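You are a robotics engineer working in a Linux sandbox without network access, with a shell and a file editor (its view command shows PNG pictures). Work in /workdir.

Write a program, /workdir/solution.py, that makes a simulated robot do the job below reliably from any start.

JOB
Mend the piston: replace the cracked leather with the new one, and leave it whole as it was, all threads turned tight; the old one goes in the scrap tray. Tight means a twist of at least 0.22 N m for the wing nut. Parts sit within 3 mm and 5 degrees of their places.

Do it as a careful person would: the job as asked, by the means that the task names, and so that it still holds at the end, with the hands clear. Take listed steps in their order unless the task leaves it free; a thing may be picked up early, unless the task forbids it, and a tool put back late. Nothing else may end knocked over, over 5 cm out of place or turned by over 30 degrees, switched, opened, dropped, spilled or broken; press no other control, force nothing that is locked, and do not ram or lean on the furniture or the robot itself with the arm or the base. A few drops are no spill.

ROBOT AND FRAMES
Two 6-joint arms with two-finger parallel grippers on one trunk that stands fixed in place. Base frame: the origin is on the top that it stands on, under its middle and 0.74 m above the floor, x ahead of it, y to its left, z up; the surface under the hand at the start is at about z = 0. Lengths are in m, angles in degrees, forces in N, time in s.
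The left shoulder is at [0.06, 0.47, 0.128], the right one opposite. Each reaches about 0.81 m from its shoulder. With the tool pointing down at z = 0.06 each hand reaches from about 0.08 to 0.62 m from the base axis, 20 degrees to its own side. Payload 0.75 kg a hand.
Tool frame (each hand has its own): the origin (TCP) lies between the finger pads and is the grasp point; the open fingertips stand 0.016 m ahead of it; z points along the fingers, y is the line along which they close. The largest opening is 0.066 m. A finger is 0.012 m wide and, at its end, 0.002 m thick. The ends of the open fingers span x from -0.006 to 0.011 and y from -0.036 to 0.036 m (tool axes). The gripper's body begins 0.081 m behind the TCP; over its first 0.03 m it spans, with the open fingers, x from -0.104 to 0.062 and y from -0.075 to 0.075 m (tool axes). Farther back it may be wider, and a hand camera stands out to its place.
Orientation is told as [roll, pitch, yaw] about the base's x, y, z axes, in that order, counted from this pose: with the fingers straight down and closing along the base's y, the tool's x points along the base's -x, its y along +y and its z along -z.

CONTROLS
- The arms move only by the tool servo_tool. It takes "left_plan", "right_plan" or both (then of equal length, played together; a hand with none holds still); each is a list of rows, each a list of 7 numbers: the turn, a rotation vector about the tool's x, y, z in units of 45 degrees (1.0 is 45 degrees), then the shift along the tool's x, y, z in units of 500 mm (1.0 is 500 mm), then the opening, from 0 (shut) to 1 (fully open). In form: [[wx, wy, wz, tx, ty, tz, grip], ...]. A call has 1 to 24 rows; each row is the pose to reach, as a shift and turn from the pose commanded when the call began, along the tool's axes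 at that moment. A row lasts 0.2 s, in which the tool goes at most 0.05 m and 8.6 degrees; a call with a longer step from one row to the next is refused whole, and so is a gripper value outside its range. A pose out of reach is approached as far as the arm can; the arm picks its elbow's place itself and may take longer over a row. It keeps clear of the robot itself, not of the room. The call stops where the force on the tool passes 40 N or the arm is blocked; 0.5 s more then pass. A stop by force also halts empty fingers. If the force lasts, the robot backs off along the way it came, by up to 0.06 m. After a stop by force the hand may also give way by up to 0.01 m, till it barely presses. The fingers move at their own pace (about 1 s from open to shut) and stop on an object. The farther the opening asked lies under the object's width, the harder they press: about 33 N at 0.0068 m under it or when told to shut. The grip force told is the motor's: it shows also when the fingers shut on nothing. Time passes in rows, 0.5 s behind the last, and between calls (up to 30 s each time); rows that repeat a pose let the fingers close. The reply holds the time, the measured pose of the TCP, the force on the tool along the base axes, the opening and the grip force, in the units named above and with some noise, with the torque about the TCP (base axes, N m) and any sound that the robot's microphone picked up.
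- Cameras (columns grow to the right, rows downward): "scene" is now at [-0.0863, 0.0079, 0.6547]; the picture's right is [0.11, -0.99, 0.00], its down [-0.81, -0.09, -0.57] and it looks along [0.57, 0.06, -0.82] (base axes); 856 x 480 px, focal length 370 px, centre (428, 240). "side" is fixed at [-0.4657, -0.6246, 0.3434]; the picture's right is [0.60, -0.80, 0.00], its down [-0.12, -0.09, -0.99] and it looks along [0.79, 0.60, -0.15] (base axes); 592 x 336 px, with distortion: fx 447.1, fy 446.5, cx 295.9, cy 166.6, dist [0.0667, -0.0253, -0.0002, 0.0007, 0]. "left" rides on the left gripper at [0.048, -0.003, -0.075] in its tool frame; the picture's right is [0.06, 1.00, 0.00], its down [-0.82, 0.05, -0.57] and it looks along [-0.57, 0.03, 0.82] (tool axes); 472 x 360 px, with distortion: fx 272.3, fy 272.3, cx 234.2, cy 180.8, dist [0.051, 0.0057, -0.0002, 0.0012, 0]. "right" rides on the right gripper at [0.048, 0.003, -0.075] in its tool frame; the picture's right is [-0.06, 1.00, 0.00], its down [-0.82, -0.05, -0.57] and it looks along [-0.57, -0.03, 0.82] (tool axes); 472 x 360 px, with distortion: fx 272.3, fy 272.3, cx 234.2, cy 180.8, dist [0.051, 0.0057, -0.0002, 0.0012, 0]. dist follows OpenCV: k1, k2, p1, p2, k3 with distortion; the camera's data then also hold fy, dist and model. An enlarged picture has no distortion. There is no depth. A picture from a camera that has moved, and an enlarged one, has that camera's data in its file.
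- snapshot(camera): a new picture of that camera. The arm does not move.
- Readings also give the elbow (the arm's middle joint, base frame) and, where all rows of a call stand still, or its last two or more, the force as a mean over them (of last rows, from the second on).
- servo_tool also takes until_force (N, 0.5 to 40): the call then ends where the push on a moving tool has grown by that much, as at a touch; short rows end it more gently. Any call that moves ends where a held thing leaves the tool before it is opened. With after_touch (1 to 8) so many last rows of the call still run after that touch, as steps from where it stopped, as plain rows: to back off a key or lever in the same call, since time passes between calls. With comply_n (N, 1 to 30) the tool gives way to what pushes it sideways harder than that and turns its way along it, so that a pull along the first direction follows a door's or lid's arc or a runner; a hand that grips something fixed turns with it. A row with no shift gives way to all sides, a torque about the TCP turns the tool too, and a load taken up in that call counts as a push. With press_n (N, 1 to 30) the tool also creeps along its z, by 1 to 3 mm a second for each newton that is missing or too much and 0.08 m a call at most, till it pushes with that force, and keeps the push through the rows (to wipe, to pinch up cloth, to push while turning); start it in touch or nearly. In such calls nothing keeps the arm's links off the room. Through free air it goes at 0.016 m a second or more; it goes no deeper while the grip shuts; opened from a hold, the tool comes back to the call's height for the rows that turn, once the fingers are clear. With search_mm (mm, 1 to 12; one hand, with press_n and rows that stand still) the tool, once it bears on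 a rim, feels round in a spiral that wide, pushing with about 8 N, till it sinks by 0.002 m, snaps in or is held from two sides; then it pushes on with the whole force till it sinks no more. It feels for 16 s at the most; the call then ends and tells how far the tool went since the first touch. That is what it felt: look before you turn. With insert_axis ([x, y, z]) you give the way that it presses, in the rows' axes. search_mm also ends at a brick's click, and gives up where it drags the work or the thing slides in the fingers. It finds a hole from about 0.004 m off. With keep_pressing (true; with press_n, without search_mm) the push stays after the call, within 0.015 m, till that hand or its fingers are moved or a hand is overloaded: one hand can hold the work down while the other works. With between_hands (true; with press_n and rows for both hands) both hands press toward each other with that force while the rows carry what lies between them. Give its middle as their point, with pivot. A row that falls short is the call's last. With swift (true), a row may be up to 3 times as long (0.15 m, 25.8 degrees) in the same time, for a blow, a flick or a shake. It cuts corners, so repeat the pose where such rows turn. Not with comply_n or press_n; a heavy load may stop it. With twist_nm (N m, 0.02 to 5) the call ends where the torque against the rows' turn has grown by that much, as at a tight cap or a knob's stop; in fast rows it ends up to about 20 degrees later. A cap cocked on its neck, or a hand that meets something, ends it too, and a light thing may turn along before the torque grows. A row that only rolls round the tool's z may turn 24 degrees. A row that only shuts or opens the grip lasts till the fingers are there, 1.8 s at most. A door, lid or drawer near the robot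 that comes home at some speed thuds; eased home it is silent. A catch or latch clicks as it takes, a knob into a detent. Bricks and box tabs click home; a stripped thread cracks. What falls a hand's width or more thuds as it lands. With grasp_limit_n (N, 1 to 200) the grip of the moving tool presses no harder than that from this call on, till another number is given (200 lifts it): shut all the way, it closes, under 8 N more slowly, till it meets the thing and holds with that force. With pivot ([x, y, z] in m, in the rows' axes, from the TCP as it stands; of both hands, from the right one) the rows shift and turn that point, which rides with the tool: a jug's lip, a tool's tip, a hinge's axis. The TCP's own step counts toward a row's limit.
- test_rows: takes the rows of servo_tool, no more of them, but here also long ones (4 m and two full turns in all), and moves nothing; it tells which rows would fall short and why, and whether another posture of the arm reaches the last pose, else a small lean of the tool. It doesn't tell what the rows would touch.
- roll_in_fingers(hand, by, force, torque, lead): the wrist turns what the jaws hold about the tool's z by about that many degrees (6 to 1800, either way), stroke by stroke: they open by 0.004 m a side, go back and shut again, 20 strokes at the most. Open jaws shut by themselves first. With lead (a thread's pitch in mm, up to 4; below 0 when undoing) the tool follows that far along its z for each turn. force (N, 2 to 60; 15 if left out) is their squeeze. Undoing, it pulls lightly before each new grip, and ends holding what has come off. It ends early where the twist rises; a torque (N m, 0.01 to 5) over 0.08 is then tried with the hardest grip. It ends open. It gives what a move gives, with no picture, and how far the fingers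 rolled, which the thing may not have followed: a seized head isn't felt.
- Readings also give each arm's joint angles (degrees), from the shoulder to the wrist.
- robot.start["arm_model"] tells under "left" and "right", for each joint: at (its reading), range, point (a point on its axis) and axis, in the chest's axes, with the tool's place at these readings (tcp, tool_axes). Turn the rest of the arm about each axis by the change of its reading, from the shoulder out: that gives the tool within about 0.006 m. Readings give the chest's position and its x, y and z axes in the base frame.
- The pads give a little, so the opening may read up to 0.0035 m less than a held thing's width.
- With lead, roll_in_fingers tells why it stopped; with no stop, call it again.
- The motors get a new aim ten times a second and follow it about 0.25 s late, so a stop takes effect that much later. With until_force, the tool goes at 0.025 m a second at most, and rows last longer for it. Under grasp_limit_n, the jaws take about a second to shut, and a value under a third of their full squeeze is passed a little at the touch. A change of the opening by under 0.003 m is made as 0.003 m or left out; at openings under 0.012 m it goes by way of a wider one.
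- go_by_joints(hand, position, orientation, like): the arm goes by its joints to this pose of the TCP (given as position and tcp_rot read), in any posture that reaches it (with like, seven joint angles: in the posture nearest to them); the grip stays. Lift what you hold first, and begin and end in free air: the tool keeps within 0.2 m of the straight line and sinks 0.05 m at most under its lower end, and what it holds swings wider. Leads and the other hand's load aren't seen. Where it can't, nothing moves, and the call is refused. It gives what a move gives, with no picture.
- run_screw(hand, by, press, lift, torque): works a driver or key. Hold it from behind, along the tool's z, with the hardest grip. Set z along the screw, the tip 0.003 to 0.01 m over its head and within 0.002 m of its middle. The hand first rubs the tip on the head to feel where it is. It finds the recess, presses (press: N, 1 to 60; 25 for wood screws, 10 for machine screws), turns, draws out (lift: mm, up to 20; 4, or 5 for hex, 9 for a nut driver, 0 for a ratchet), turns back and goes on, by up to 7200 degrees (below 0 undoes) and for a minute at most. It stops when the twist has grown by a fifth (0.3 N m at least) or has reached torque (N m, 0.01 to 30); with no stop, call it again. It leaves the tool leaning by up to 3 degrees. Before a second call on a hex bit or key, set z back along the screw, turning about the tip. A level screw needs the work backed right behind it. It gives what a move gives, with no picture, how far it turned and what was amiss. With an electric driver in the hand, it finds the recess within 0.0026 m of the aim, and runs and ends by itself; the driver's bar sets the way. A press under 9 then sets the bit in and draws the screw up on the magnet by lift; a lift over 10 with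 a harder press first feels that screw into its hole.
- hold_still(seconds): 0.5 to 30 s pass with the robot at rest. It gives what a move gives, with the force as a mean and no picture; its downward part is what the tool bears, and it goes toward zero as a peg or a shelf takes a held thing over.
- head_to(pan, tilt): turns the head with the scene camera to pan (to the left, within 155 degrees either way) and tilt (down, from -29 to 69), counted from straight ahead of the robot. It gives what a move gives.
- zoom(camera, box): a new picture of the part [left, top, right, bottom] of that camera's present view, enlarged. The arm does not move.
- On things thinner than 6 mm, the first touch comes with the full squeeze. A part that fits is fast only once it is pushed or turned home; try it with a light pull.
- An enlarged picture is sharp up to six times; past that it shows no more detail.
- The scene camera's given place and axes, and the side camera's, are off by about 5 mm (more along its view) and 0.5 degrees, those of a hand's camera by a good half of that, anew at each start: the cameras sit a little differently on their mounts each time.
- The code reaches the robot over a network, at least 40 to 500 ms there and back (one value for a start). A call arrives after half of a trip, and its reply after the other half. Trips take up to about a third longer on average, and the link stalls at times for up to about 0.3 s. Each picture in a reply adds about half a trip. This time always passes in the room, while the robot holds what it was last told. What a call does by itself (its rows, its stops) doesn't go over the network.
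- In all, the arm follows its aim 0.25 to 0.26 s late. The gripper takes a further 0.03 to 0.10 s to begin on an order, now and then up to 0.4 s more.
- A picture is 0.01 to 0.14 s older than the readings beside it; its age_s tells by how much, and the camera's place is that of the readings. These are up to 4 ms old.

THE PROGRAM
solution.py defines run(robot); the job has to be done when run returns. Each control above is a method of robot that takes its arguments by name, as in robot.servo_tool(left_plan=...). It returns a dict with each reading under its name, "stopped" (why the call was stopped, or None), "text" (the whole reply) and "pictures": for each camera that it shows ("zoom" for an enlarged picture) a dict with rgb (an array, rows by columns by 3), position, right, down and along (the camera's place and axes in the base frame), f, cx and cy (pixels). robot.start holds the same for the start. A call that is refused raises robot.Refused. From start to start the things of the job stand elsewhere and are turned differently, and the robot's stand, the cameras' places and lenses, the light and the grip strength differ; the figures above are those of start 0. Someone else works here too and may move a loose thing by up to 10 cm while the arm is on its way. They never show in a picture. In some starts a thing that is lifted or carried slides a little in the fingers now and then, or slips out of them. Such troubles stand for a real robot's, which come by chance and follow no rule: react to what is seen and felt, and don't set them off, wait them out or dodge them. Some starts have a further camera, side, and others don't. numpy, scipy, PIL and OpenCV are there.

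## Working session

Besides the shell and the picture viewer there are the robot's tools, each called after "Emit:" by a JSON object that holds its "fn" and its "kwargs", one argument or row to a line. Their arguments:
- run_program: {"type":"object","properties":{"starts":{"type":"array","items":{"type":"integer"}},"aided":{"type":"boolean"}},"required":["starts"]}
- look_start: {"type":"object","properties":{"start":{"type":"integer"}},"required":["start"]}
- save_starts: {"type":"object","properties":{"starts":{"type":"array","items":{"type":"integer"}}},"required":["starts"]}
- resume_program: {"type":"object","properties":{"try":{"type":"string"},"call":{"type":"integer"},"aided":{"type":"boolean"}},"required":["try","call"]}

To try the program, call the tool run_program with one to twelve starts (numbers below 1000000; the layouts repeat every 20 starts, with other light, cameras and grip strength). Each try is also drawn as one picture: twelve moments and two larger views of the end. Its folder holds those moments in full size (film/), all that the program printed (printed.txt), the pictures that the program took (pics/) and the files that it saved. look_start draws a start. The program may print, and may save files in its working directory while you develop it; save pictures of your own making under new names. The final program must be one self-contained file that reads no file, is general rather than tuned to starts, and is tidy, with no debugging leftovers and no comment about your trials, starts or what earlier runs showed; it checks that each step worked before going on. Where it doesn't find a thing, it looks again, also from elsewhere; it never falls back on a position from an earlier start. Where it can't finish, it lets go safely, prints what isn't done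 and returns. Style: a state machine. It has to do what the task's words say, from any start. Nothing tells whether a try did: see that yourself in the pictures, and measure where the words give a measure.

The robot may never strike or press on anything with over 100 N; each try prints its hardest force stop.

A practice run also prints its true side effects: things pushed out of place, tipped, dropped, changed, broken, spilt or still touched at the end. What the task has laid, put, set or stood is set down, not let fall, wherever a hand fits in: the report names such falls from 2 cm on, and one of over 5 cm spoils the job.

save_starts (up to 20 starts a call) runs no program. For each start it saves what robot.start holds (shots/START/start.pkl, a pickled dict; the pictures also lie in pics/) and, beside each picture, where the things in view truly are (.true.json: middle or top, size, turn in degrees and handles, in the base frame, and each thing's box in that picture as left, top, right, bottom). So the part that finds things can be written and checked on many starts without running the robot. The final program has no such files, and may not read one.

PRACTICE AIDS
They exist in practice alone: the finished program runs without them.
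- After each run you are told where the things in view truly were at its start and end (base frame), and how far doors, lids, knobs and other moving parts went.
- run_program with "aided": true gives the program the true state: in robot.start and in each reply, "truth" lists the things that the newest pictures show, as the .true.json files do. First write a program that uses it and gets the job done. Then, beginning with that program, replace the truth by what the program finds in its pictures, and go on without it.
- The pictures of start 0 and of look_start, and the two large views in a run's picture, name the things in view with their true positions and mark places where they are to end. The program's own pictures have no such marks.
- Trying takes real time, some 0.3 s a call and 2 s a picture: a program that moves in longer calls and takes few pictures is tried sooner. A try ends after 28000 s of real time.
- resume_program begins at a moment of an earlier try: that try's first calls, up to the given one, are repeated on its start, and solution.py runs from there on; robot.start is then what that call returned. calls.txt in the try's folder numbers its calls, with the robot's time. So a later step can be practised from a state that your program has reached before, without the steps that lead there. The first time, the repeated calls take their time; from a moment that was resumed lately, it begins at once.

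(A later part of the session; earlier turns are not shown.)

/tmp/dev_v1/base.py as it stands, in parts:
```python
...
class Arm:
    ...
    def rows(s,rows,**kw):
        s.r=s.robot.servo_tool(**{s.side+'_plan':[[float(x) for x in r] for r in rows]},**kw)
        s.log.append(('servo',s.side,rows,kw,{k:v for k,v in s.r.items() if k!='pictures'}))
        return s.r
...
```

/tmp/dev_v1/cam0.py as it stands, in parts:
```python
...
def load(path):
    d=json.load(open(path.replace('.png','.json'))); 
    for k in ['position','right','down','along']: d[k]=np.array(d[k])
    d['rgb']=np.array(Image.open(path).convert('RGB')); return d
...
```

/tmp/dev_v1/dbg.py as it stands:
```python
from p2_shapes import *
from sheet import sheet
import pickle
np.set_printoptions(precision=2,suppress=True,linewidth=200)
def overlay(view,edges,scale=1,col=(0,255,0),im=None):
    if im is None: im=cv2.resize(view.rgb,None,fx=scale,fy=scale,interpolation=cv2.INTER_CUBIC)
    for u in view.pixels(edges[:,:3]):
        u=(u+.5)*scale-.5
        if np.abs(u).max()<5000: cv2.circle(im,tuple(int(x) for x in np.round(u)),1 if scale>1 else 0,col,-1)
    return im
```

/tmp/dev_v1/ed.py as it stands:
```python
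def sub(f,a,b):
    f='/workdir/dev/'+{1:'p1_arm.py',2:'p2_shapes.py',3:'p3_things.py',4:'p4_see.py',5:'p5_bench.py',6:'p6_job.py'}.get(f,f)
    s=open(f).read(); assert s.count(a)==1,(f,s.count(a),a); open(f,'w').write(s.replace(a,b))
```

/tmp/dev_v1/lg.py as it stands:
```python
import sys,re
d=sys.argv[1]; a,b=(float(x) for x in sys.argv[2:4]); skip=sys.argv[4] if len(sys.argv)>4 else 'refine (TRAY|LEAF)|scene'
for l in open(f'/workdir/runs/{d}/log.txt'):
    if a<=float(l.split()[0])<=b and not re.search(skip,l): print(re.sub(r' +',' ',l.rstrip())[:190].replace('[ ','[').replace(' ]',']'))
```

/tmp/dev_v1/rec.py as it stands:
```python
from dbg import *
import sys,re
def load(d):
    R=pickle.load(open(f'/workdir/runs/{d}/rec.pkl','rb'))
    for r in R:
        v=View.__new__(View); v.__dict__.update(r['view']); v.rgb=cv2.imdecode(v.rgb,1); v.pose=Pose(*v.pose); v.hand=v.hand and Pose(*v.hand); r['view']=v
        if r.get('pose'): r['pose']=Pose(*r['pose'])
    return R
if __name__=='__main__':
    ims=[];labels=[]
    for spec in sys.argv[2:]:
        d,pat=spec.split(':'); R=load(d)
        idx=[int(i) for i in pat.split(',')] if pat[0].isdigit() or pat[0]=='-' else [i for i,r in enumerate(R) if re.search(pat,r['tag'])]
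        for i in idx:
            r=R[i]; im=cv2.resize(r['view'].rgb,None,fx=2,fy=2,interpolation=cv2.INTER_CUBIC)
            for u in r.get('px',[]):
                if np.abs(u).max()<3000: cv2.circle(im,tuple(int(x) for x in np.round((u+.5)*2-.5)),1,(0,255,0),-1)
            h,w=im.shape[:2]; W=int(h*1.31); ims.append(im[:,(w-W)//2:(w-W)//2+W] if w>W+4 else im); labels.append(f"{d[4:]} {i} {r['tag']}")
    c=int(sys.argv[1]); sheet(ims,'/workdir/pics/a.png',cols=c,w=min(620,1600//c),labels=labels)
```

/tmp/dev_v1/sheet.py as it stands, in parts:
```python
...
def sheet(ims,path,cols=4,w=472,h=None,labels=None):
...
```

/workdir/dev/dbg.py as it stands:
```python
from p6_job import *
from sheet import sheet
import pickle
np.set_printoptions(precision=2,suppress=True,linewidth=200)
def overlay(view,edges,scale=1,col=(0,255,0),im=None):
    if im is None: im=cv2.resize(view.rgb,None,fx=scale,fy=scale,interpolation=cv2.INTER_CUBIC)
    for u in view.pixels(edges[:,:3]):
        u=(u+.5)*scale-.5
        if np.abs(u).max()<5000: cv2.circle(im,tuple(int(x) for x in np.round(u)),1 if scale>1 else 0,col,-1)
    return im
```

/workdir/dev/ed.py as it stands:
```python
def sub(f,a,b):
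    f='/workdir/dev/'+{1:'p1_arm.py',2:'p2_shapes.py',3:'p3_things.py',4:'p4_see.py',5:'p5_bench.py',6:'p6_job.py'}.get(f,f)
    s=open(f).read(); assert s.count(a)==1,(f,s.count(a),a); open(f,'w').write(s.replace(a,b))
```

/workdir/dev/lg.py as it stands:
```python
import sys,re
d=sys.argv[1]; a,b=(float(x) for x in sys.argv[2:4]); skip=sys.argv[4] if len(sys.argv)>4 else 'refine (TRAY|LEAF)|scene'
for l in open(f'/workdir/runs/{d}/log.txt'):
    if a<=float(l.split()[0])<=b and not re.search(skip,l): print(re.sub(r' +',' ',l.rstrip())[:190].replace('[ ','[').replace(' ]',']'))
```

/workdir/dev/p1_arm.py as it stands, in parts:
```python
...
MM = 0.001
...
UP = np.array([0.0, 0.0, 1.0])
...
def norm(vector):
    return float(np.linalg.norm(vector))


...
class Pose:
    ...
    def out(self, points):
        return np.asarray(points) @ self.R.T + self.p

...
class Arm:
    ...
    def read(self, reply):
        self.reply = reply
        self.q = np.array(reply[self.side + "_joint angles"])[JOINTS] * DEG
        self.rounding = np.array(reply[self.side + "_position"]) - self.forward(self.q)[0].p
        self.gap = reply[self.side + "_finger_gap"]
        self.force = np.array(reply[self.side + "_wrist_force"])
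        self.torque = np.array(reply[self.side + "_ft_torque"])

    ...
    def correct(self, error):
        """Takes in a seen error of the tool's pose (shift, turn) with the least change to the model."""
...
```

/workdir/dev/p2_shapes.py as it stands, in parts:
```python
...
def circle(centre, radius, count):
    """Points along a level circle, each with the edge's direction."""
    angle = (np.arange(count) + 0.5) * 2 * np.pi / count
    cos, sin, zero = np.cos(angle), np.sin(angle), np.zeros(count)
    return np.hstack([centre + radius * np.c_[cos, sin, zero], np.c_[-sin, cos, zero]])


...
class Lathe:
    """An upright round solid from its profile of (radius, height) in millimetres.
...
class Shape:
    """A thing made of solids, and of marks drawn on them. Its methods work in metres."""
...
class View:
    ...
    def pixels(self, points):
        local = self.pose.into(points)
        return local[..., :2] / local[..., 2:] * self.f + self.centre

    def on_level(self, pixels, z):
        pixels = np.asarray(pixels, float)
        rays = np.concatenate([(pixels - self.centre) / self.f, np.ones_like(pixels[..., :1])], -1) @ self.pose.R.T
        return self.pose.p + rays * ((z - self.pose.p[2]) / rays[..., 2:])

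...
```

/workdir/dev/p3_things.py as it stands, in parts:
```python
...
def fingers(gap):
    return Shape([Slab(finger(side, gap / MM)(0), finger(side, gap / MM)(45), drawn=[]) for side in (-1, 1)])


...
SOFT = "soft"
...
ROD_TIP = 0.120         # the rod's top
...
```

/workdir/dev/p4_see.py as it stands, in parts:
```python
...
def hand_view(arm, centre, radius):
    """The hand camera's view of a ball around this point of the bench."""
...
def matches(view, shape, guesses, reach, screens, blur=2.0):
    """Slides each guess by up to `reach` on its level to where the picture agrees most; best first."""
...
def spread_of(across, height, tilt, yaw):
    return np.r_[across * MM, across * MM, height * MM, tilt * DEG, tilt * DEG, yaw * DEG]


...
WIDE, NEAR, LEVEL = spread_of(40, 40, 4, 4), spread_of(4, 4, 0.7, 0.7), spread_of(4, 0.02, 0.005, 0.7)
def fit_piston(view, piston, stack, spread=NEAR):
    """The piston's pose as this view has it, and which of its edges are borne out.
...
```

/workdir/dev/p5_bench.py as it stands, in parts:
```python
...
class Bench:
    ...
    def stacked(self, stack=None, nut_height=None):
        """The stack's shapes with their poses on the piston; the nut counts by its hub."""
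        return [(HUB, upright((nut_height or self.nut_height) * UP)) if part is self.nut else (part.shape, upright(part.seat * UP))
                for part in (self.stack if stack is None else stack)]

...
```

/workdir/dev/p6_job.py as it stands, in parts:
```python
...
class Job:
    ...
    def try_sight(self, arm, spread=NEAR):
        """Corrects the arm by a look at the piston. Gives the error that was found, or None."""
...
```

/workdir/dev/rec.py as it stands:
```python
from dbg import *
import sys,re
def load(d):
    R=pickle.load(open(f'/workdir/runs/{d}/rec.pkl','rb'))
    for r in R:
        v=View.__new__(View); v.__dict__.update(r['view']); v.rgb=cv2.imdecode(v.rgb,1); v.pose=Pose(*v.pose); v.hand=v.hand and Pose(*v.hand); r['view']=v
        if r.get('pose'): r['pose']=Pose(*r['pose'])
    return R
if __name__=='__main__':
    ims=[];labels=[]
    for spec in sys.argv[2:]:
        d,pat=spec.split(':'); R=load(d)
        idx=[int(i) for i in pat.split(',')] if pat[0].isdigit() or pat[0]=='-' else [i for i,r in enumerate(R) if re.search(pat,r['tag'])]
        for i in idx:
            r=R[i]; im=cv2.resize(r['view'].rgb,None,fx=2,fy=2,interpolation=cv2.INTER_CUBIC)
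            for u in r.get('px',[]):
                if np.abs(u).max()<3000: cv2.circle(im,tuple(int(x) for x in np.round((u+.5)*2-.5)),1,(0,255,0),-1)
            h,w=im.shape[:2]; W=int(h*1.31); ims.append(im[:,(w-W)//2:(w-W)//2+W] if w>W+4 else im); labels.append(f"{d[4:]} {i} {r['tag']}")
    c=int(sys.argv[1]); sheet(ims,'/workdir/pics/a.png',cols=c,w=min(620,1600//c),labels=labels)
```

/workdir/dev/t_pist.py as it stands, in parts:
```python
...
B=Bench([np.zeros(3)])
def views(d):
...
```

View /workdir/pics/a.png

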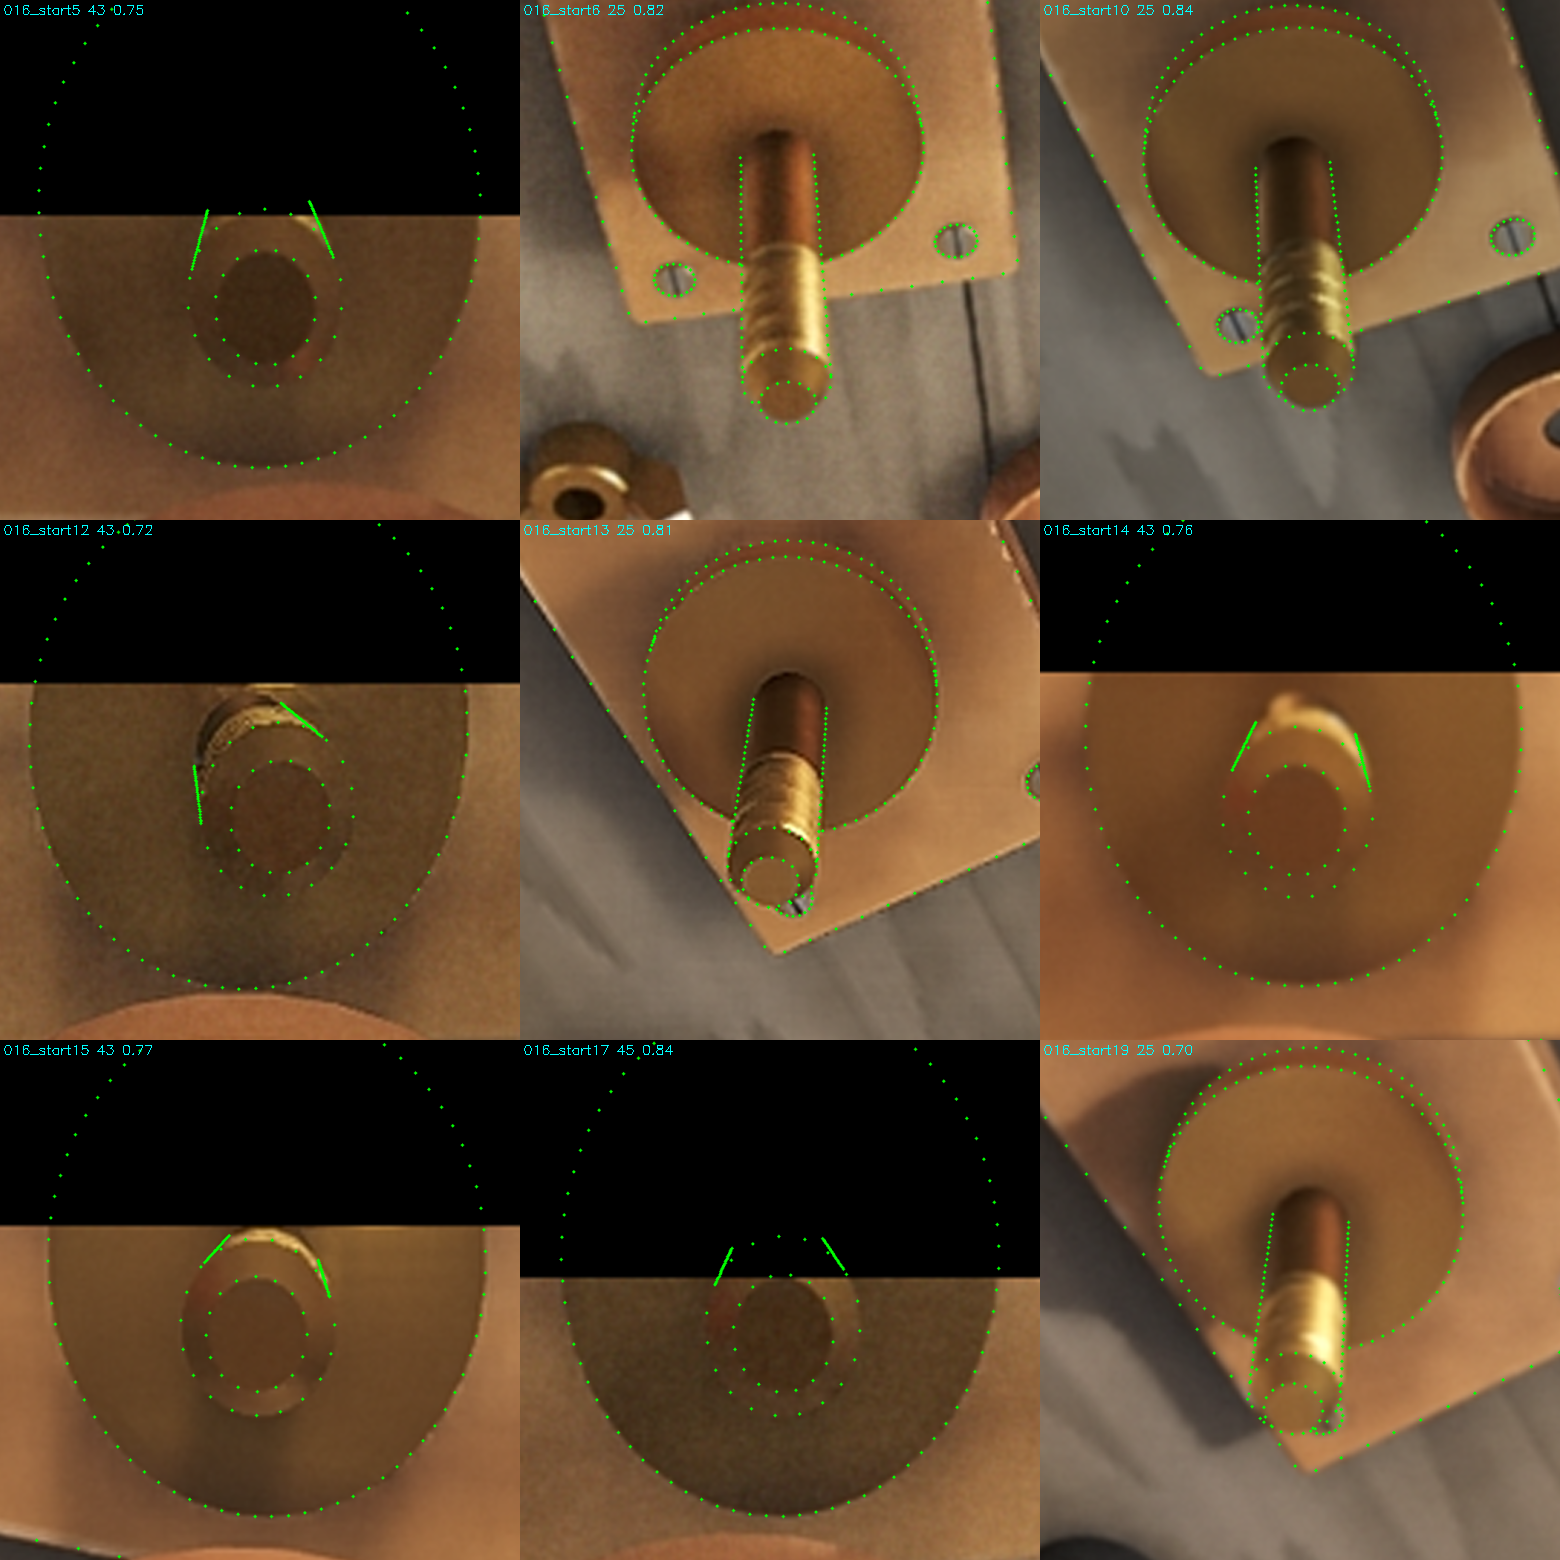

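```bash
cd /workdir/dev; cat > t_level.py <<'E'
from rec import *
import glob,sys,re
exec(open('t_pist.py').read().split('res={}')[0].split('import glob,sys,re')[1])
ims=[];labels=[];rows=[]
for d in sorted(glob.glob('/workdir/runs/016*')+glob.glob('/workdir/runs/015*')+glob.glob('/workdir/runs/014*')):
    d=d.split('/')[-1]; R,V=views(d)
    for i,r,wide,state in V:
        v=r['view']; v.tensors={}; v.fields={}
        if not(R[i-1]['tag'].startswith('held') and state=='FIT' and R[i-1]['t']>r['t']-1.5): continue
        h=R[i-1]; v.screens=[(fingers(h['gap']),v.hand),(globals()[h['tag'].split()[1]],v.hand*h['pose'])]
        stack=B.stacked(B.mended[:r['n']]); out=[]
        for sp in (LEVEL,NEAR,spread_of(4,3,1.5,1)):
            seen,b=fit_piston(v,r['pose'],stack,sp)
            tip=v.on_level(v.pixels(seen.out(ROD_TIP*UP)),ROD_TIP)
            out.append((seen,b.mean(),(tip-r['pose'].p)[:2]*1e3))
        rows.append((r['n'],[o[1] for o in out],[o[2] for o in out]))
        if norm(out[0][2]-out[1][2])>.9 or norm(out[2][2]-out[1][2])>.6 or out[1][1]<.58:
            print(d,i,r['n'],*[('%.2f'%o[1],o[2].round(1).tolist()) for o in out])
            c0=v.pixels(out[1][0].out([0,0,.12])); S=4
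            x0,y0=np.round(c0-45).astype(int); M=np.array([[S,0,-S*x0+S/2-.5],[0,S,-S*y0+S/2-.5]],float)
            im=cv2.warpAffine(v.rgb,M,(90*S,90*S),flags=cv2.INTER_CUBIC); im=np.clip(im*1.6,0,255).astype(np.uint8)
            for o,col in zip(out,((255,0,0),(0,255,0),(0,200,255))):
                for u in v.pixels(o[0].out(circle([0,0,120],3.8,16)[:,:3]*MM)): cv2.circle(im,tuple(int(x) for x in np.round(M@np.r_[u,1])),2,col,-1)
            ims.append(im); labels.append(f'{d[:3]}/{d[9:]} {i}')
for n in range(4): print(n,np.mean([r[1] for r in rows if r[0]==n],0),np.min([r[1] for r in rows if r[0]==n],0),np.sqrt(np.mean(np.square([r[2] for r in rows if r[0]==n]),(0,2))))
sheet(ims,'/workdir/pics/a.png',cols=5,w=300,labels=labels)
E
python3 t_level.py
```

```text
014_start2 41 0 ('0.74', [0.1, -1.5]) ('0.65', [1.3, -1.5]) ('0.66', [2.5, -1.5])
014_start2 62 2 ('0.66', [0.3, -0.6]) ('0.75', [0.8, -1.9]) ('0.75', [0.9, -2.0])
014_start2 72 2 ('0.66', [0.3, 0.0]) ('0.77', [0.8, -1.1]) ('0.77', [1.1, -1.2])
014_start3 41 0 ('0.46', [0.9, 0.0]) ('0.62', [1.4, 0.8]) ('0.61', [1.7, 0.9])
015_start8 59 1 ('0.46', [-1.8, 0.7]) ('0.60', [-2.9, 0.0]) ('0.59', [-3.3, -0.1])
016_start15 49 1 ('0.72', [-0.4, 0.4]) ('0.81', [-1.6, 0.4]) ('0.80', [-1.6, 0.4])
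016_start17 57 2 ('0.76', [-0.1, 0.1]) ('0.79', [-0.8, -1.1]) ('0.78', [-0.8, -1.2])
016_start17 63 3 ('0.65', [0.6, -0.3]) ('0.68', [1.5, -0.1]) ('0.71', [1.7, -0.0])
016_start18 44 0 ('0.69', [-0.2, -0.2]) ('0.60', [1.1, -0.8]) ('0.52', [2.3, -1.3])
016_start18 50 1 ('0.50', [-1.8, 0.1]) ('0.57', [-2.5, -0.0]) ('0.58', [-3.0, 0.0])
016_start18 54 1 ('0.64', [0.1, 0.1]) ('0.64', [-0.9, 0.0]) ('0.66', [-1.0, 0.0])
016_start18 62 2 ('0.65', [0.5, -0.2]) ('0.68', [0.5, 0.8]) ('0.67', [0.5, 0.9])
016_start6 49 1 ('0.75', [-0.3, 0.1]) ('0.74', [-0.2, 0.0]) ('0.82', [-1.3, -0.1])
0 [0.75 0.79 0.78] [0.46 0.6  0.52] [0.7  0.95 1.08]
1 [0.64 0.69 0.69] [0.46 0.57 0.58] [0.93 1.12 1.2 ]
2 [0.75 0.77 0.77] [0.6  0.67 0.66] [0.42 0.7  0.75]
3 [0.69 0.7  0.7 ] [0.61 0.66 0.64] [0.42 0.55 0.58]
```

View /workdir/pics/a.png

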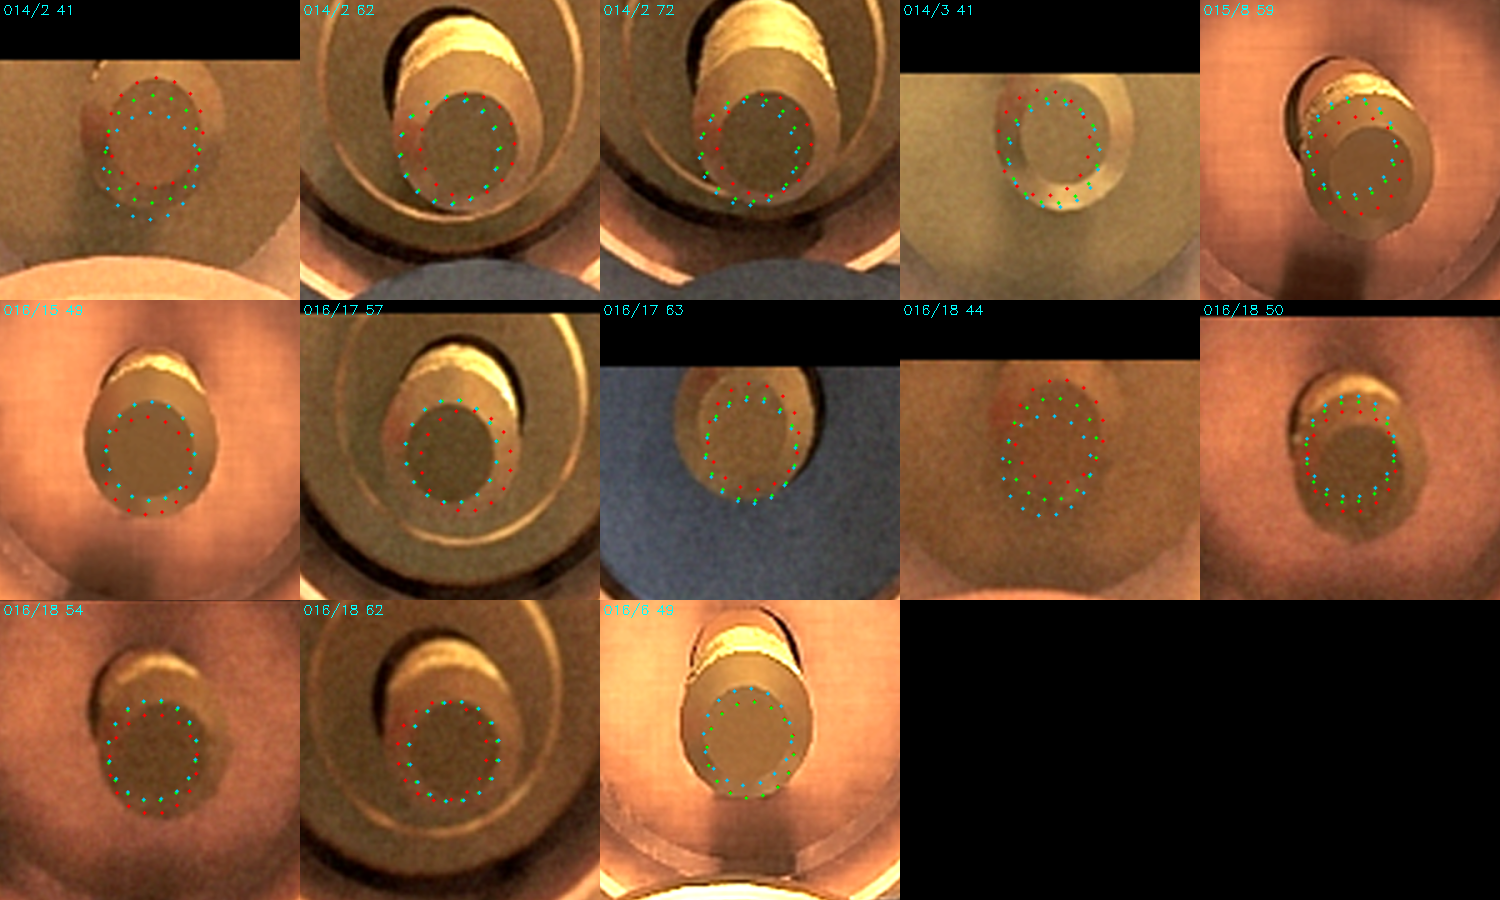

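```bash
cd /workdir/dev; cat > t_level.py <<'E'
from rec import *
import glob,sys,re
exec(open('t_pist.py').read().split('res={}')[0].split('import glob,sys,re')[1])
END=Shape([Lathe([(0,116),(6,116),(3.8,120),(0,120)],0.5)])
ims=[];labels=[];rows=[]
for d in sorted(glob.glob('/workdir/runs/016*')+glob.glob('/workdir/runs/015*')+glob.glob('/workdir/runs/014*')):
    d=d.split('/')[-1]; R,V=views(d)
    for i,r,wide,state in V:
        v=r['view']; v.tensors={}; v.fields={}
        if not(R[i-1]['tag'].startswith('held') and state=='FIT' and R[i-1]['t']>r['t']-1.5): continue
        h=R[i-1]; v.screens=[(fingers(h['gap']),v.hand),(globals()[h['tag'].split()[1]],v.hand*h['pose'])]
        stack=B.stacked(B.mended[:r['n']]); out=[]
        seen,b=fit_piston(v,r['pose'],stack,LEVEL)
        m=matches(v,END,[r['pose']],4*MM,v.screens,1.2)
        sc,p=m[0]
        out=[(q,(q.p-r['pose'].p)[:2]*1e3) for q in (seen,p)]
        rows.append((r['n'],sc,[o[1] for o in out]))
        if norm(out[0][1]-out[1][1])>.85 or sc<.3:
            print(d,i,r['n'],'%.2f'%sc,*[o[1].round(1).tolist() for o in out])
            c0=v.pixels(out[1][0].out([0,0,.12])); S=4
            x0,y0=np.round(c0-45).astype(int); M=np.array([[S,0,-S*x0+S/2-.5],[0,S,-S*y0+S/2-.5]],float)
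            im=cv2.warpAffine(v.rgb,M,(90*S,90*S),flags=cv2.INTER_CUBIC); im=np.clip(im*1.6,0,255).astype(np.uint8)
            for o,col in zip(out,((255,0,0),(0,255,0),(0,200,255))):
                for u in v.pixels(o[0].out(circle([0,0,120],3.8,16)[:,:3]*MM)): cv2.circle(im,tuple(int(x) for x in np.round(M@np.r_[u,1])),2,col,-1)
            ims.append(im); labels.append(f'{d[:3]}/{d[9:]} {i} {sc:.2f}')
for n in range(4): print(n,np.sort([r[1] for r in rows if r[0]==n])[[0,1,2,10,-1]],np.sqrt(np.mean(np.square([r[2] for r in rows if r[0]==n]),(0,2))))
sheet(ims[:32],'/workdir/pics/a.png',cols=8,w=200,labels=labels)
E
python3 t_level.py
```

```text
014_start2 46 1 0.61 [1.1, -1.1] [2.0, 0.0]
014_start2 57 2 0.67 [1.0, -0.8] [1.8, -0.0]
014_start2 77 2 0.79 [0.6, -0.9] [0.3, 0.0]
014_start3 41 0 0.60 [0.9, 0.0] [0.2, 1.7]
014_start3 51 2 0.78 [0.2, -0.2] [-0.3, 1.4]
014_start3 56 3 0.80 [0.1, 0.2] [-0.8, 1.1]
015_start10 64 2 0.70 [-0.2, 0.3] [-1.1, 1.1]
015_start11 46 1 0.67 [0.1, 0.2] [-0.9, 0.7]
015_start11 51 2 0.64 [0.0, 0.7] [-1.1, 0.5]
015_start11 56 3 0.74 [0.3, 0.2] [-0.7, 0.5]
015_start5 53 1 0.73 [0.7, 0.3] [0.8, 1.5]
015_start5 58 2 0.68 [0.7, 0.3] [0.2, 1.8]
015_start5 60 2 0.71 [-0.0, 0.0] [-0.6, 1.4]
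015_start5 65 3 0.76 [-0.2, 0.2] [-0.8, 1.2]
015_start5 69 3 0.66 [0.2, 0.4] [-0.5, 1.3]
015_start7 60 2 0.86 [-0.3, 0.3] [-0.8, -0.5]
015_start7 65 3 0.59 [0.1, 0.2] [-0.8, -0.6]
015_start8 59 1 0.60 [-1.8, 0.7] [-1.3, 1.9]
015_start8 64 2 0.58 [-0.1, 0.8] [-0.9, 2.2]
015_start8 69 3 0.76 [0.1, 0.9] [-1.2, 1.6]
015_start9 56 3 0.69 [-0.1, -0.1] [-0.9, -0.5]
016_start10 55 2 0.72 [-0.4, -0.0] [-1.4, 0.5]
016_start12 49 1 0.67 [0.4, -0.2] [0.3, 0.9]
016_start12 55 2 0.57 [0.4, 0.1] [0.0, 1.5]
016_start12 61 3 0.78 [0.2, 0.8] [-0.5, 1.7]
016_start13 60 2 0.70 [-0.1, -0.9] [0.4, -2.0]
016_start13 66 3 0.79 [0.2, -0.6] [0.5, -2.1]
016_start14 62 2 0.69 [-0.1, -0.3] [-0.0, -1.8]
016_start15 49 1 0.70 [-0.4, 0.4] [-1.7, 0.2]
016_start15 55 2 0.69 [-0.3, 0.7] [-1.5, 0.5]
016_start16 51 0 0.34 [-0.1, 2.3] [-1.8, 2.1]
016_start16 63 2 0.53 [0.3, 0.8] [0.0, 2.3]
016_start17 57 2 0.71 [-0.1, 0.1] [-0.8, -1.1]
016_start17 63 3 0.60 [0.6, -0.3] [0.2, -1.5]
016_start18 50 1 0.65 [-1.8, 0.1] [-0.7, 0.9]
016_start18 52 1 0.65 [-0.2, 0.3] [-1.0, 1.4]
016_start18 54 1 0.63 [0.1, 0.1] [-0.8, 1.2]
016_start18 62 2 0.71 [0.5, -0.2] [0.3, 1.1]
016_start19 49 1 0.69 [-0.1, 0.7] [-0.3, -0.3]
016_start19 55 2 0.62 [0.3, 0.3] [1.4, -0.5]
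016_start19 61 3 0.79 [0.3, 0.6] [0.5, -0.3]
016_start6 49 1 0.72 [-0.3, 0.1] [-1.6, -0.1]
016_start6 55 2 0.55 [-0.8, -0.1] [-1.9, -0.4]
016_start6 61 3 0.74 [0.2, -0.8] [-0.8, -1.3]
016_start6 63 3 0.78 [-0.1, 0.1] [-0.9, -0.4]
0 [0.34 0.34 0.35 0.52 0.61] [0.7  0.91]
1 [0.48 0.6  0.61 0.67 0.86] [0.93 1.11]
2 [0.53 0.55 0.57 0.69 0.86] [0.42 0.99]
3 [0.59 0.6  0.66 0.75 0.8 ] [0.42 0.9 ]
```

View /workdir/pics/a.png

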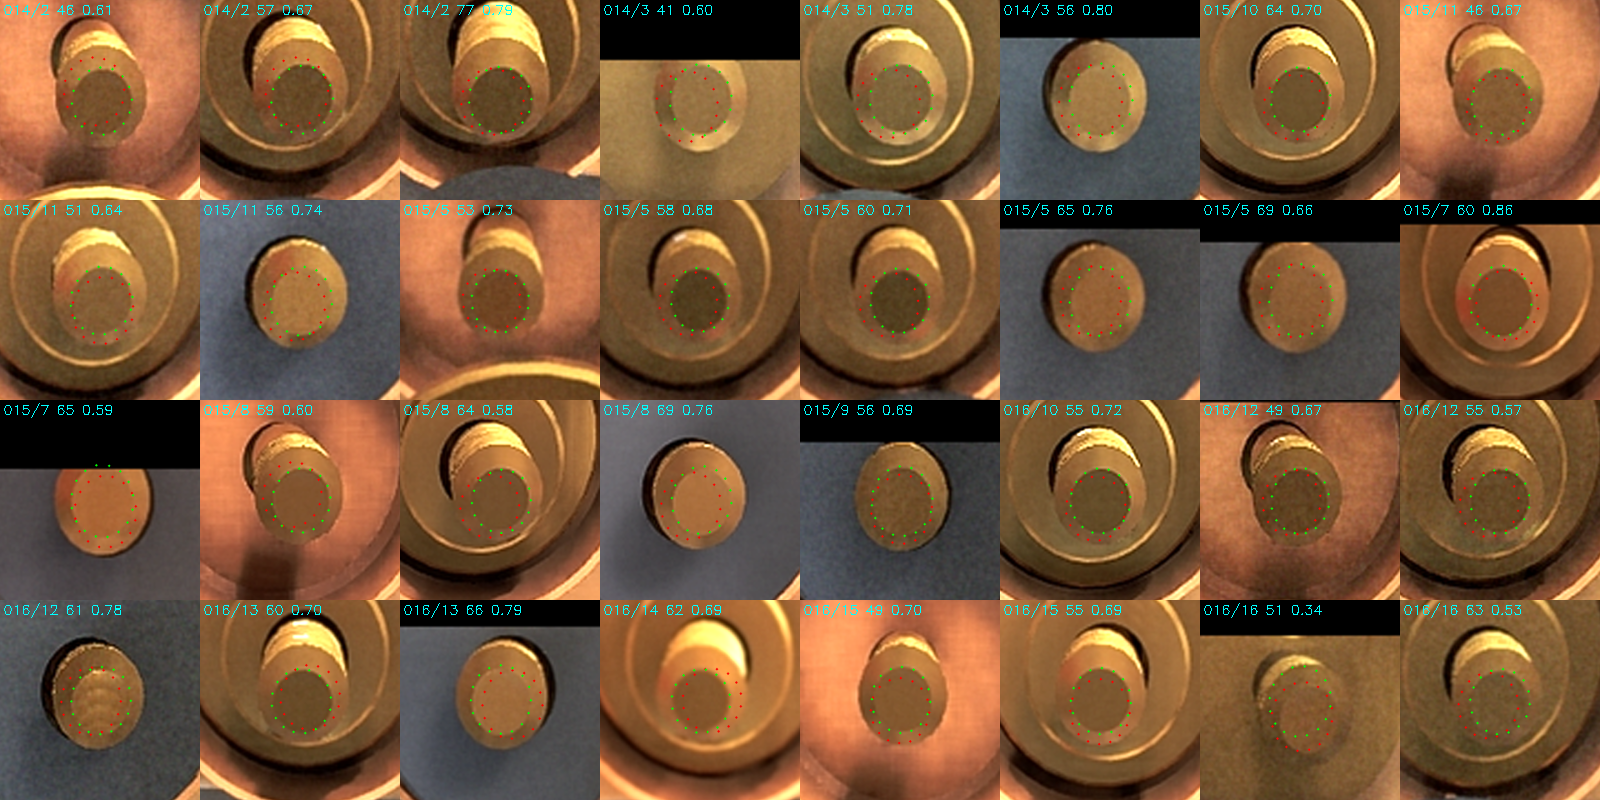

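```bash
cd /workdir/dev; python3 - <<'E'
from ed import sub
sub(3,'''(6, 116), (3.8, 120), (0, 120)], 2.0)])
''','''(6, 116, SOFT), (3.8, 120), (0, 120)], 2.0)])
ROD_END = Shape([Lathe([(0, 116), (6, 116), (3.8, 120), (0, 120)], 0.5)])
''')
sub(4,'''WIDE, NEAR, LEVEL = spread_of(40, 40, 4, 4), spread_of(4, 4, 0.7, 0.7), spread_of(4, 0.02, 0.005, 0.7)''','''WIDE, NEAR = spread_of(40, 40, 4, 4), spread_of(4, 4, 0.7, 0.7)''')
sub(4,'''WIDE allows for an arm that is not calibrated;
    LEVEL is for a view that shows too little to tell height and tilt.
''','''WIDE allows for an arm that is not calibrated.
''')
sub(6,'''        self.try_sight(arm, LEVEL)
''','''        piston = self.bench.piston
        view = hand_view(arm, piston.p + ROD_TIP * UP, 0.045)
        for score, seen in matches(view, ROD_END, [piston], 4.5 * MM, view.screens, 1.5):
            if score > 0.3:
                arm.correct(np.r_[piston.p - seen.p, 0, 0, 0])
''')
E
for d in ../runs/016*; do echo $d; grep -B3 -A3 SCREW_DOWN $d/log.txt | grep -E "press|roll|shut|!!" | tr -s ' ' | cut -c1-150; done
```

```text
../runs/016_start10
535 !! left call 284 ['stopped in row 5 (left hand): the force on the tool passed its limit at 40 N (the readings are from after the stop); the comman
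536 press left [282.4 98.3 116.9] left 3.9 F [-0.4 1.6 -1.2]
539 roll -179 [282.7 96.3 136.2] q6 -89.7 Tz 0.05 0.0231
547 shut left [282.7 98.6 133.7] yaw 30 lean 0.0 q6 90 0.0231
550 roll -180 [282.1 96.1 132.8] q6 -89.1 Tz 0.03 0.0231
../runs/016_start12
494 press left [222.1 155.7 115.6] left 2.6 F [-1.2 0.1 -0.1]
496 roll -185 [221.9 153.5 138.8] q6 -89.0 Tz 0.06 0.0231
503 shut left [223.7 156.1 135.1] yaw 25 lean 0.2 q6 89 0.0231
505 roll -179 [220.2 152.8 134.6] q6 -89.0 Tz 0.08 0.0231
../runs/016_start13
540 press left [315.9 49.9 115.9] left 2.9 F [-2.2 3.6 -5. ]
542 roll -176 [315.7 52.3 135.6] q6 -89.2 Tz 0.05 0.0233
550 shut left [315.4 49.6 134.1] yaw 33 lean 0.7 q6 89 0.0233
552 roll -179 [316.6 53.1 133.6] q6 -89.1 Tz 0.07 0.0233
../runs/016_start14
571 press left [265.1 1.8 116.6] left 3.6 F [ 3.8 -7.8 4. ]
574 roll -178 [265.4 0.2 134.9] q6 -89.1 Tz 0.04 0.0231
581 shut left [265.7 2.3 134.6] yaw 27 lean 0.2 q6 89 0.0231
583 roll -179 [264.9 -0. 134.3] q6 -89.4 Tz 0.02 0.0231
../runs/016_start15
519 press left [320.9 150.3 116.2] left 3.2 F [ 5.7 -7. 1. ]
522 roll -179 [320.1 151.4 135.4] q6 -89.3 Tz 0.07 0.0231
528 shut left [321.1 150.8 135.3] yaw 41 lean 0.9 q6 90 0.0231
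530 roll -180 [320.7 151.9 134.6] q6 -89.3 Tz 0.03 0.023
../runs/016_start16
547 press left [221.1 41.7 116.1] left 3.1 F [-1.5 5.5 -3.1]
550 roll -178 [220.7 40.1 136.3] q6 -89.4 Tz 0.05 0.0232
559 shut left [221. 41.6 135.1] yaw 22 lean 0.3 q6 90 0.0232
561 roll -180 [221.5 40.4 134.3] q6 -89.6 Tz 0.06 0.0232
../runs/016_start17
534 press left [275.3 -0.2 116.6] left 3.5 F [-1. 2.4 -0.9]
536 roll -181 [275.8 1.1 138.5] q6 -89.1 Tz 0.06 0.0231
543 shut left [275.2 0.4 135.4] yaw 23 lean 0.5 q6 89 0.0231
545 roll -179 [275.9 1.1 134.6] q6 -88.9 Tz 0.05 0.0231
../runs/016_start18
514 press left [275.1 7. 117.3] left 3.8 F [ 3.6 -7.8 1.2]
516 roll -184 [275.3 8.5 135.7] q6 -89.2 Tz 0.04 0.0229
525 shut left [275.1 6.9 134.7] yaw 20 lean 0.1 q6 89 0.0229
528 roll -179 [274.8 8. 133.8] q6 -89.2 Tz 0.08 0.0229
../runs/016_start19
499 press left [323. 50.4 117.3] left 4.3 F [ 1. -1. -2.8]
502 roll -174 [322.5 49.2 135.4] q6 -88.9 Tz 0.03 0.0231
511 shut left [322.7 50.4 134. ] yaw 36 lean 0.4 q6 90 0.0231
514 roll -180 [322.3 49.2 133.5] q6 -89.4 Tz 0.05 0.0231
../runs/016_start5
506 press left [318.8 -3. 116.6] left 3.6 F [-2.2 5.2 -7.3]
508 roll -178 [317.1 -3.8 134.6] q6 -89.2 Tz 0.07 0.0232
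516 shut left [319.1 -2.8 134.6] yaw 31 lean 0.2 q6 90 0.0233
518 roll -180 [317.2 -3.8 133.8] q6 -89.5 Tz 0.08 0.0232
../runs/016_start6
549 press left [172.7 149.2 116.5] left 3.5 F [-2. 3.4 -4.5]
552 roll -181 [170.3 147.4 143.2] q6 -89.0 Tz 0.13 0.0232
559 shut left [174.8 149.9 134.9] yaw 19 lean 0.1 q6 92 0.0232
562 roll -182 [169.2 146.7 134.1] q6 -89.3 Tz 0.05 0.0232
```

```bash
cd /workdir/dev; python3 lg.py 016_start6 535 700 | cut -c1-130; python3 lg.py 016_start6 40 150 | grep -E "roll|shut|press|true w"| cut -c1-130
```

```text
536 press left [172.9 149.5 120.2] left 7.2 F [-1.1 1.8 -1.]
540 true wing nut [203. 163. 153.] 20.0 1
540 #62 held NUT [1.4 0.2 26.8] d [0. 0.2 3.9] [-0.9 -1. -0.] 0.8
540 #63 piston [0.1 0.2 0.] [0. 0. 0.1] 346 0.62
549 press left [172.7 149.2 116.5] left 3.5 F [-2. 3.4 -4.5]
549 SCREW_DOWN call 296 [None, None] 4 cpu 36
552 roll -181 [170.3 147.4 143.2] q6 -89.0 Tz 0.13 0.0232
559 shut left [174.8 149.9 134.9] yaw 19 lean 0.1 q6 92 0.0232
562 roll -182 [169.2 146.7 134.1] q6 -89.3 Tz 0.05 0.0232
566 true wing nut [170. 150. 129.] 18.0 0
566 #64 refine NUT [172.9 148.8 115.1] 108.1 0.8
566 #64 refine NUT [172.8 148.8 115.2] 108.1 0.77
566 #64 refine NUT [173.1 148.9 114.8] 108.4 0.78
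570 shut left [174.4 149.6 134.2] yaw 19 lean 0.2 q6 91 0.0232
572 roll -181 [169.9 147. 133.7] q6 -89.2 Tz 0.08 0.0232
578 shut left [173.8 149.3 133.8] yaw 17 lean 0.2 q6 90 0.0232
581 roll -180 [170.3 146.9 133.4] q6 -89.3 Tz 0.04 0.0232
586 shut left [174.7 149.8 133.2] yaw 18 lean 0.1 q6 90 0.0232
589 roll -180 [169.4 146.8 132.5] q6 -89.2 Tz 0.11 0.0232
595 shut left [174. 149.4 132.6] yaw 17 lean 0.1 q6 90 0.0232
597 roll -180 [170.3 146.9 132.1] q6 -89.2 Tz 0.07 0.0232
603 shut left [174.1 149.4 131.6] yaw 17 lean 0.1 q6 90 0.0232
606 roll -180 [170.1 147. 131.] q6 -89.2 Tz 0.11 0.0232
611 shut left [174.4 149.8 130.8] yaw 18 lean 0.2 q6 90 0.0232
614 roll -180 [169.8 147. 130.1] q6 -89.1 Tz 0.13 0.0232
620 shut left [174.4 149.8 129.9] yaw 17 lean 0.2 q6 90 0.0232
622 roll -180 [169.8 146.9 129.] q6 -88.8 Tz 0.10 0.0232
628 shut left [174. 149.4 129.1] yaw 18 lean 0.2 q6 90 0.0232
631 roll -180 [169.8 146.9 128.5] q6 -89.2 Tz 0.10 0.0232
636 shut left [173.6 149.2 128.5] yaw 18 lean 0.2 q6 90 0.0232
639 roll -180 [170.1 146.9 128.] q6 -89.2 Tz 0.07 0.0232
645 shut left [174.4 149.7 127.8] yaw 17 lean 0.1 q6 90 0.0232
649 roll -180 [169.7 147. 127.1] q6 -89.1 Tz 0.10 0.0232
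655 shut left [173.5 149.4 126.9] yaw 18 lean 0.2 q6 90 0.0232
656 !! left call 348 ['stopped in row 5 (left hand): the torque grew by the amount asked; the commanded pose is now the measured o
656 roll -180 [174. 148.2 126.8] q6 56.9 Tz -0.36 0.0232
656 PULL_TIGHT call 348 [None, None] 4 cpu 37
658 roll -2 [174. 148.3 126.8] q6 57.1 Tz 0.11 0.0232
659 roll -2 [174. 148.2 126.8] q6 55.6 Tz 0.37 0.0232
660 roll -2 [174. 148.2 126.8] q6 53.5 Tz 0.47 0.0232
662 roll -2 [173.9 148.1 126.8] q6 51.2 Tz 0.53 0.0232
663 roll -2 [173.8 148. 126.8] q6 48.4 Tz 0.45 0.0236
665 roll -2 [173.7 148. 126.8] q6 45.8 Tz 0.40 0.0238
666 roll -2 [173.7 148. 126.8] q6 43.3 Tz 0.40 0.0238
667 roll -2 [173.6 147.8 126.8] q6 40.6 Tz 0.35 0.024
669 roll -2 [173.6 147.8 126.8] q6 37.8 Tz 0.35 0.024
670 roll -2 [173.6 147.8 126.8] q6 35.2 Tz 0.30 0.024
671 roll -2 [173.5 147.7 126.8] q6 32.6 Tz 0.25 0.024
673 roll -2 [173.5 147.7 126.8] q6 29.8 Tz 0.21 0.0238
674 roll -2 [173.4 147.6 126.8] q6 27.2 Tz 0.18 0.0236
676 roll -2 [173.4 147.5 126.8] q6 24.7 Tz 0.14 0.0236
677 roll -2 [173.4 147.5 126.8] q6 21.9 Tz 0.11 0.0232
678 roll -2 [173.3 147.5 126.8] q6 20.0 Tz 0.18 0.0232
680 roll -2 [173. 147.7 126.8] q6 17.7 Tz 0.38 0.023
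681 roll -2 [172.8 147.9 126.8] q6 15.9 Tz 0.44 0.0232
682 roll -2 [172.6 148. 126.8] q6 14.4 Tz 0.72 0.0232
684 roll 0 [172.6 148. 126.8] q6 14.1 Tz 0.64 0.0232
689 INSPECT call 371 [None, None] 4 cpu 37
692 true wing nut [170. 150. 120.] -19.0 0
692 #65 piston [0.5 0.5 -0.] [0.3 -0.6 -0.1] 921 0.67
692 #65 refine NUT [173.8 149.1 106.4] 71.4 0.74
692 #65 refine NUT [173.8 149.1 106.5] 71.3 0.74
692 #65 refine NUT [173.7 149.1 106.6] 71.3 0.73
692 SURVEY call 374 [None, None] 4 cpu 39
54 shut left [174.1 149.2 125.5] yaw -90 lean 0.2 q6 -16 0.023
56 roll 106 [172.5 148.8 126.1] q6 89.0 Tz -0.05 0.023
65 shut left [174.2 148.3 125.] yaw -164 lean 0.2 q6 -91 0.023
68 roll 181 [172.5 149. 125.9] q6 89.2 Tz -0.06 0.023
73 shut left [173.8 148.1 126.1] yaw -163 lean 0.4 q6 -90 0.023
76 roll 180 [172.8 149.1 126.8] q6 89.2 Tz -0.09 0.023
82 shut left [175.2 148.3 127.1] yaw -163 lean 0.4 q6 -90 0.023
84 roll 180 [171.7 148.9 128.] q6 88.9 Tz -0.08 0.023
90 shut left [174.4 148.3 128.2] yaw -163 lean 0.4 q6 -90 0.023
92 roll 180 [172.3 148.8 128.8] q6 89.1 Tz -0.08 0.023
98 shut left [175. 148.3 129.] yaw -163 lean 0.5 q6 -90 0.023
101 roll 180 [171.9 149. 129.9] q6 89.5 Tz -0.07 0.023
107 shut left [175.2 148.6 130.2] yaw -163 lean 0.5 q6 -90 0.023
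109 roll 180 [172. 149.1 130.8] q6 88.7 Tz -0.11 0.023
115 shut left [174.5 148.3 131.2] yaw -163 lean 0.5 q6 -90 0.023
117 roll 180 [172.2 149.1 132.1] q6 88.9 Tz -0.11 0.023
123 shut left [174.4 148.3 132.1] yaw -163 lean 0.5 q6 -90 0.023
126 roll 180 [172.4 149.2 132.6] q6 89.0 Tz -0.05 0.023
131 shut left [175.2 148.5 133.1] yaw -163 lean 0.4 q6 -90 0.023
134 roll 180 [171.4 149. 134.1] q6 89.3 Tz -0.06 0.023
140 shut left [175.2 148.5 134.] yaw -163 lean 0.5 q6 -90 0.023
142 roll 180 [171.4 148.7 134.7] q6 89.0 Tz -0.11 0.023
148 shut left [175. 148.5 134.7] yaw -163 lean 0.6 q6 -90 0.023
```

```bash
cd /workdir/dev; python3 - <<'E'
import pickle,numpy as np
np.set_printoptions(precision=2,suppress=True,linewidth=200)
for d,a,b in (('016_start6',293,299),):
    C=pickle.load(open(f'/workdir/runs/{d}/calls.pkl','rb'))
    for i in range(a,b+1):
        n,k,r=C[i]
        if n=='servo_tool':
            P=np.array(k['left_plan']); print(i,len(P),'last row',P[-1,:3]*45,P[-1,3:6]*500,P[-1,6],'maxz',(P[:,5]*500).max().round(1),{x:y for x,y in k.items() if x!='left_plan'})
            print('    ',np.array(r['left_position'])*1e3,r['left_joint angles'],r['left_wrist_force'],r['left_ft_torque'],r['stopped'])
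E
for d in ../runs/016*; do echo $d $(grep -A14 SCREW_DOWN $d/log.txt | grep "refine NUT" | head -1 | tr -s ' '); done
```

```text
293 8 last row [ 0.49  1.17 -0.16] [33.73  2.54  2.96] 0.0 maxz 3.0 {}
     [169.3 156.1 167. ] [67.6, -4.5, 0.0, 107.2, 5.4, 76.4, 91.1] [-0.3, 1.6, -0.9] [0.32, 0.08, -0.05] None
294 5 last row [ 0.04  0.06 -0.29] [-1.88 -0.3  11.77] 0.0 maxz 18.9 {}
     [170.2 155.7 155.7] [67.4, -3.9, 0.0, 108.7, 5.8, 74.3, 90.9] [-2.3, 3.1, -3.2] [-0.23, -0.17, 0.04] None
295 7 last row [ 0.02 -0.12 -0.24] [-1.29  0.04 12.89] 0.0 maxz 20.2 {}
     [169.1 155.4 146. ] [67.5, -3.4, 0.0, 110.2, 6.0, 72.3, 91.1] [-1.9, 0.5, 5.4] [0.21, 0.03, -0.03] None
296 1 last row [-0.03  0.32 -0.1 ] [ 1.54  0.44 -2.75] 0.0 maxz -2.8 {}
     [169.1 155.5 146. ] [67.5, -3.4, 0.0, 110.2, 6.0, 72.3, 91.1] [-2.0, 3.4, -4.5] [-0.14, -0.07, 0.09] None
297 9 last row [  0.    0.  181.1] [0.   0.   0.88] 0.0 maxz 0.9 {'twist_nm': 0.2}
     [164.6 153.7 146.1] [67.9, -3.4, 0.0, 110.1, 6.6, 72.4, -89.0] [-4.7, 1.5, 4.9] [-0.02, 0.13, 0.13] None
298 1 last row [0. 0. 0.] [0. 0. 0.] 1.0 maxz 0.0 {}
     [169.  154.8 145.8] [67.5, -3.4, 0.0, 110.1, 5.9, 72.2, -89.9] [-0.3, 0.0, 0.7] [0.27, 0.22, -0.03] None
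299 9 last row [   0.    0. -180.] [ 0.  0. -0.] 1.0 maxz -0.0 {}
     [169.2 154.6 145.8] [67.5, -3.4, 0.0, 110.1, 6.0, 72.2, 89.6] [2.2, -2.9, 1.7] [0.17, 0.07, -0.03] None
../runs/016_start10 554 #62 refine NUT [282.6 97.7 115.3] 120.8 0.8
../runs/016_start12 509 #62 refine NUT [222.5 155.3 114.2] 116.4 0.77
../runs/016_start13 556 #67 refine NUT [316.1 50.4 114. ] 125.2 0.84
../runs/016_start14 587 #69 refine NUT [265.4 1.7 114.6] 118.1 0.8
../runs/016_start15 535 #62 refine NUT [320.1 150.8 114.5] 131.8 0.86
../runs/016_start16 565 #70 refine NUT [220.3 41.3 115.8] 111.5 0.77
../runs/016_start17 549 #64 refine NUT [275. 0.1 114.4] 115.1 0.83
../runs/016_start18 531 #69 refine NUT [275.4 6.9 114.5] 112.6 0.82
../runs/016_start19 518 #62 refine NUT [323.4 49.9 115. ] 127.0 0.85
../runs/016_start5 522 #62 refine NUT [319. -3.6 114.6] 121.8 0.78
../runs/016_start6 566 #64 refine NUT [172.9 148.8 115.1] 108.1 0.8
```

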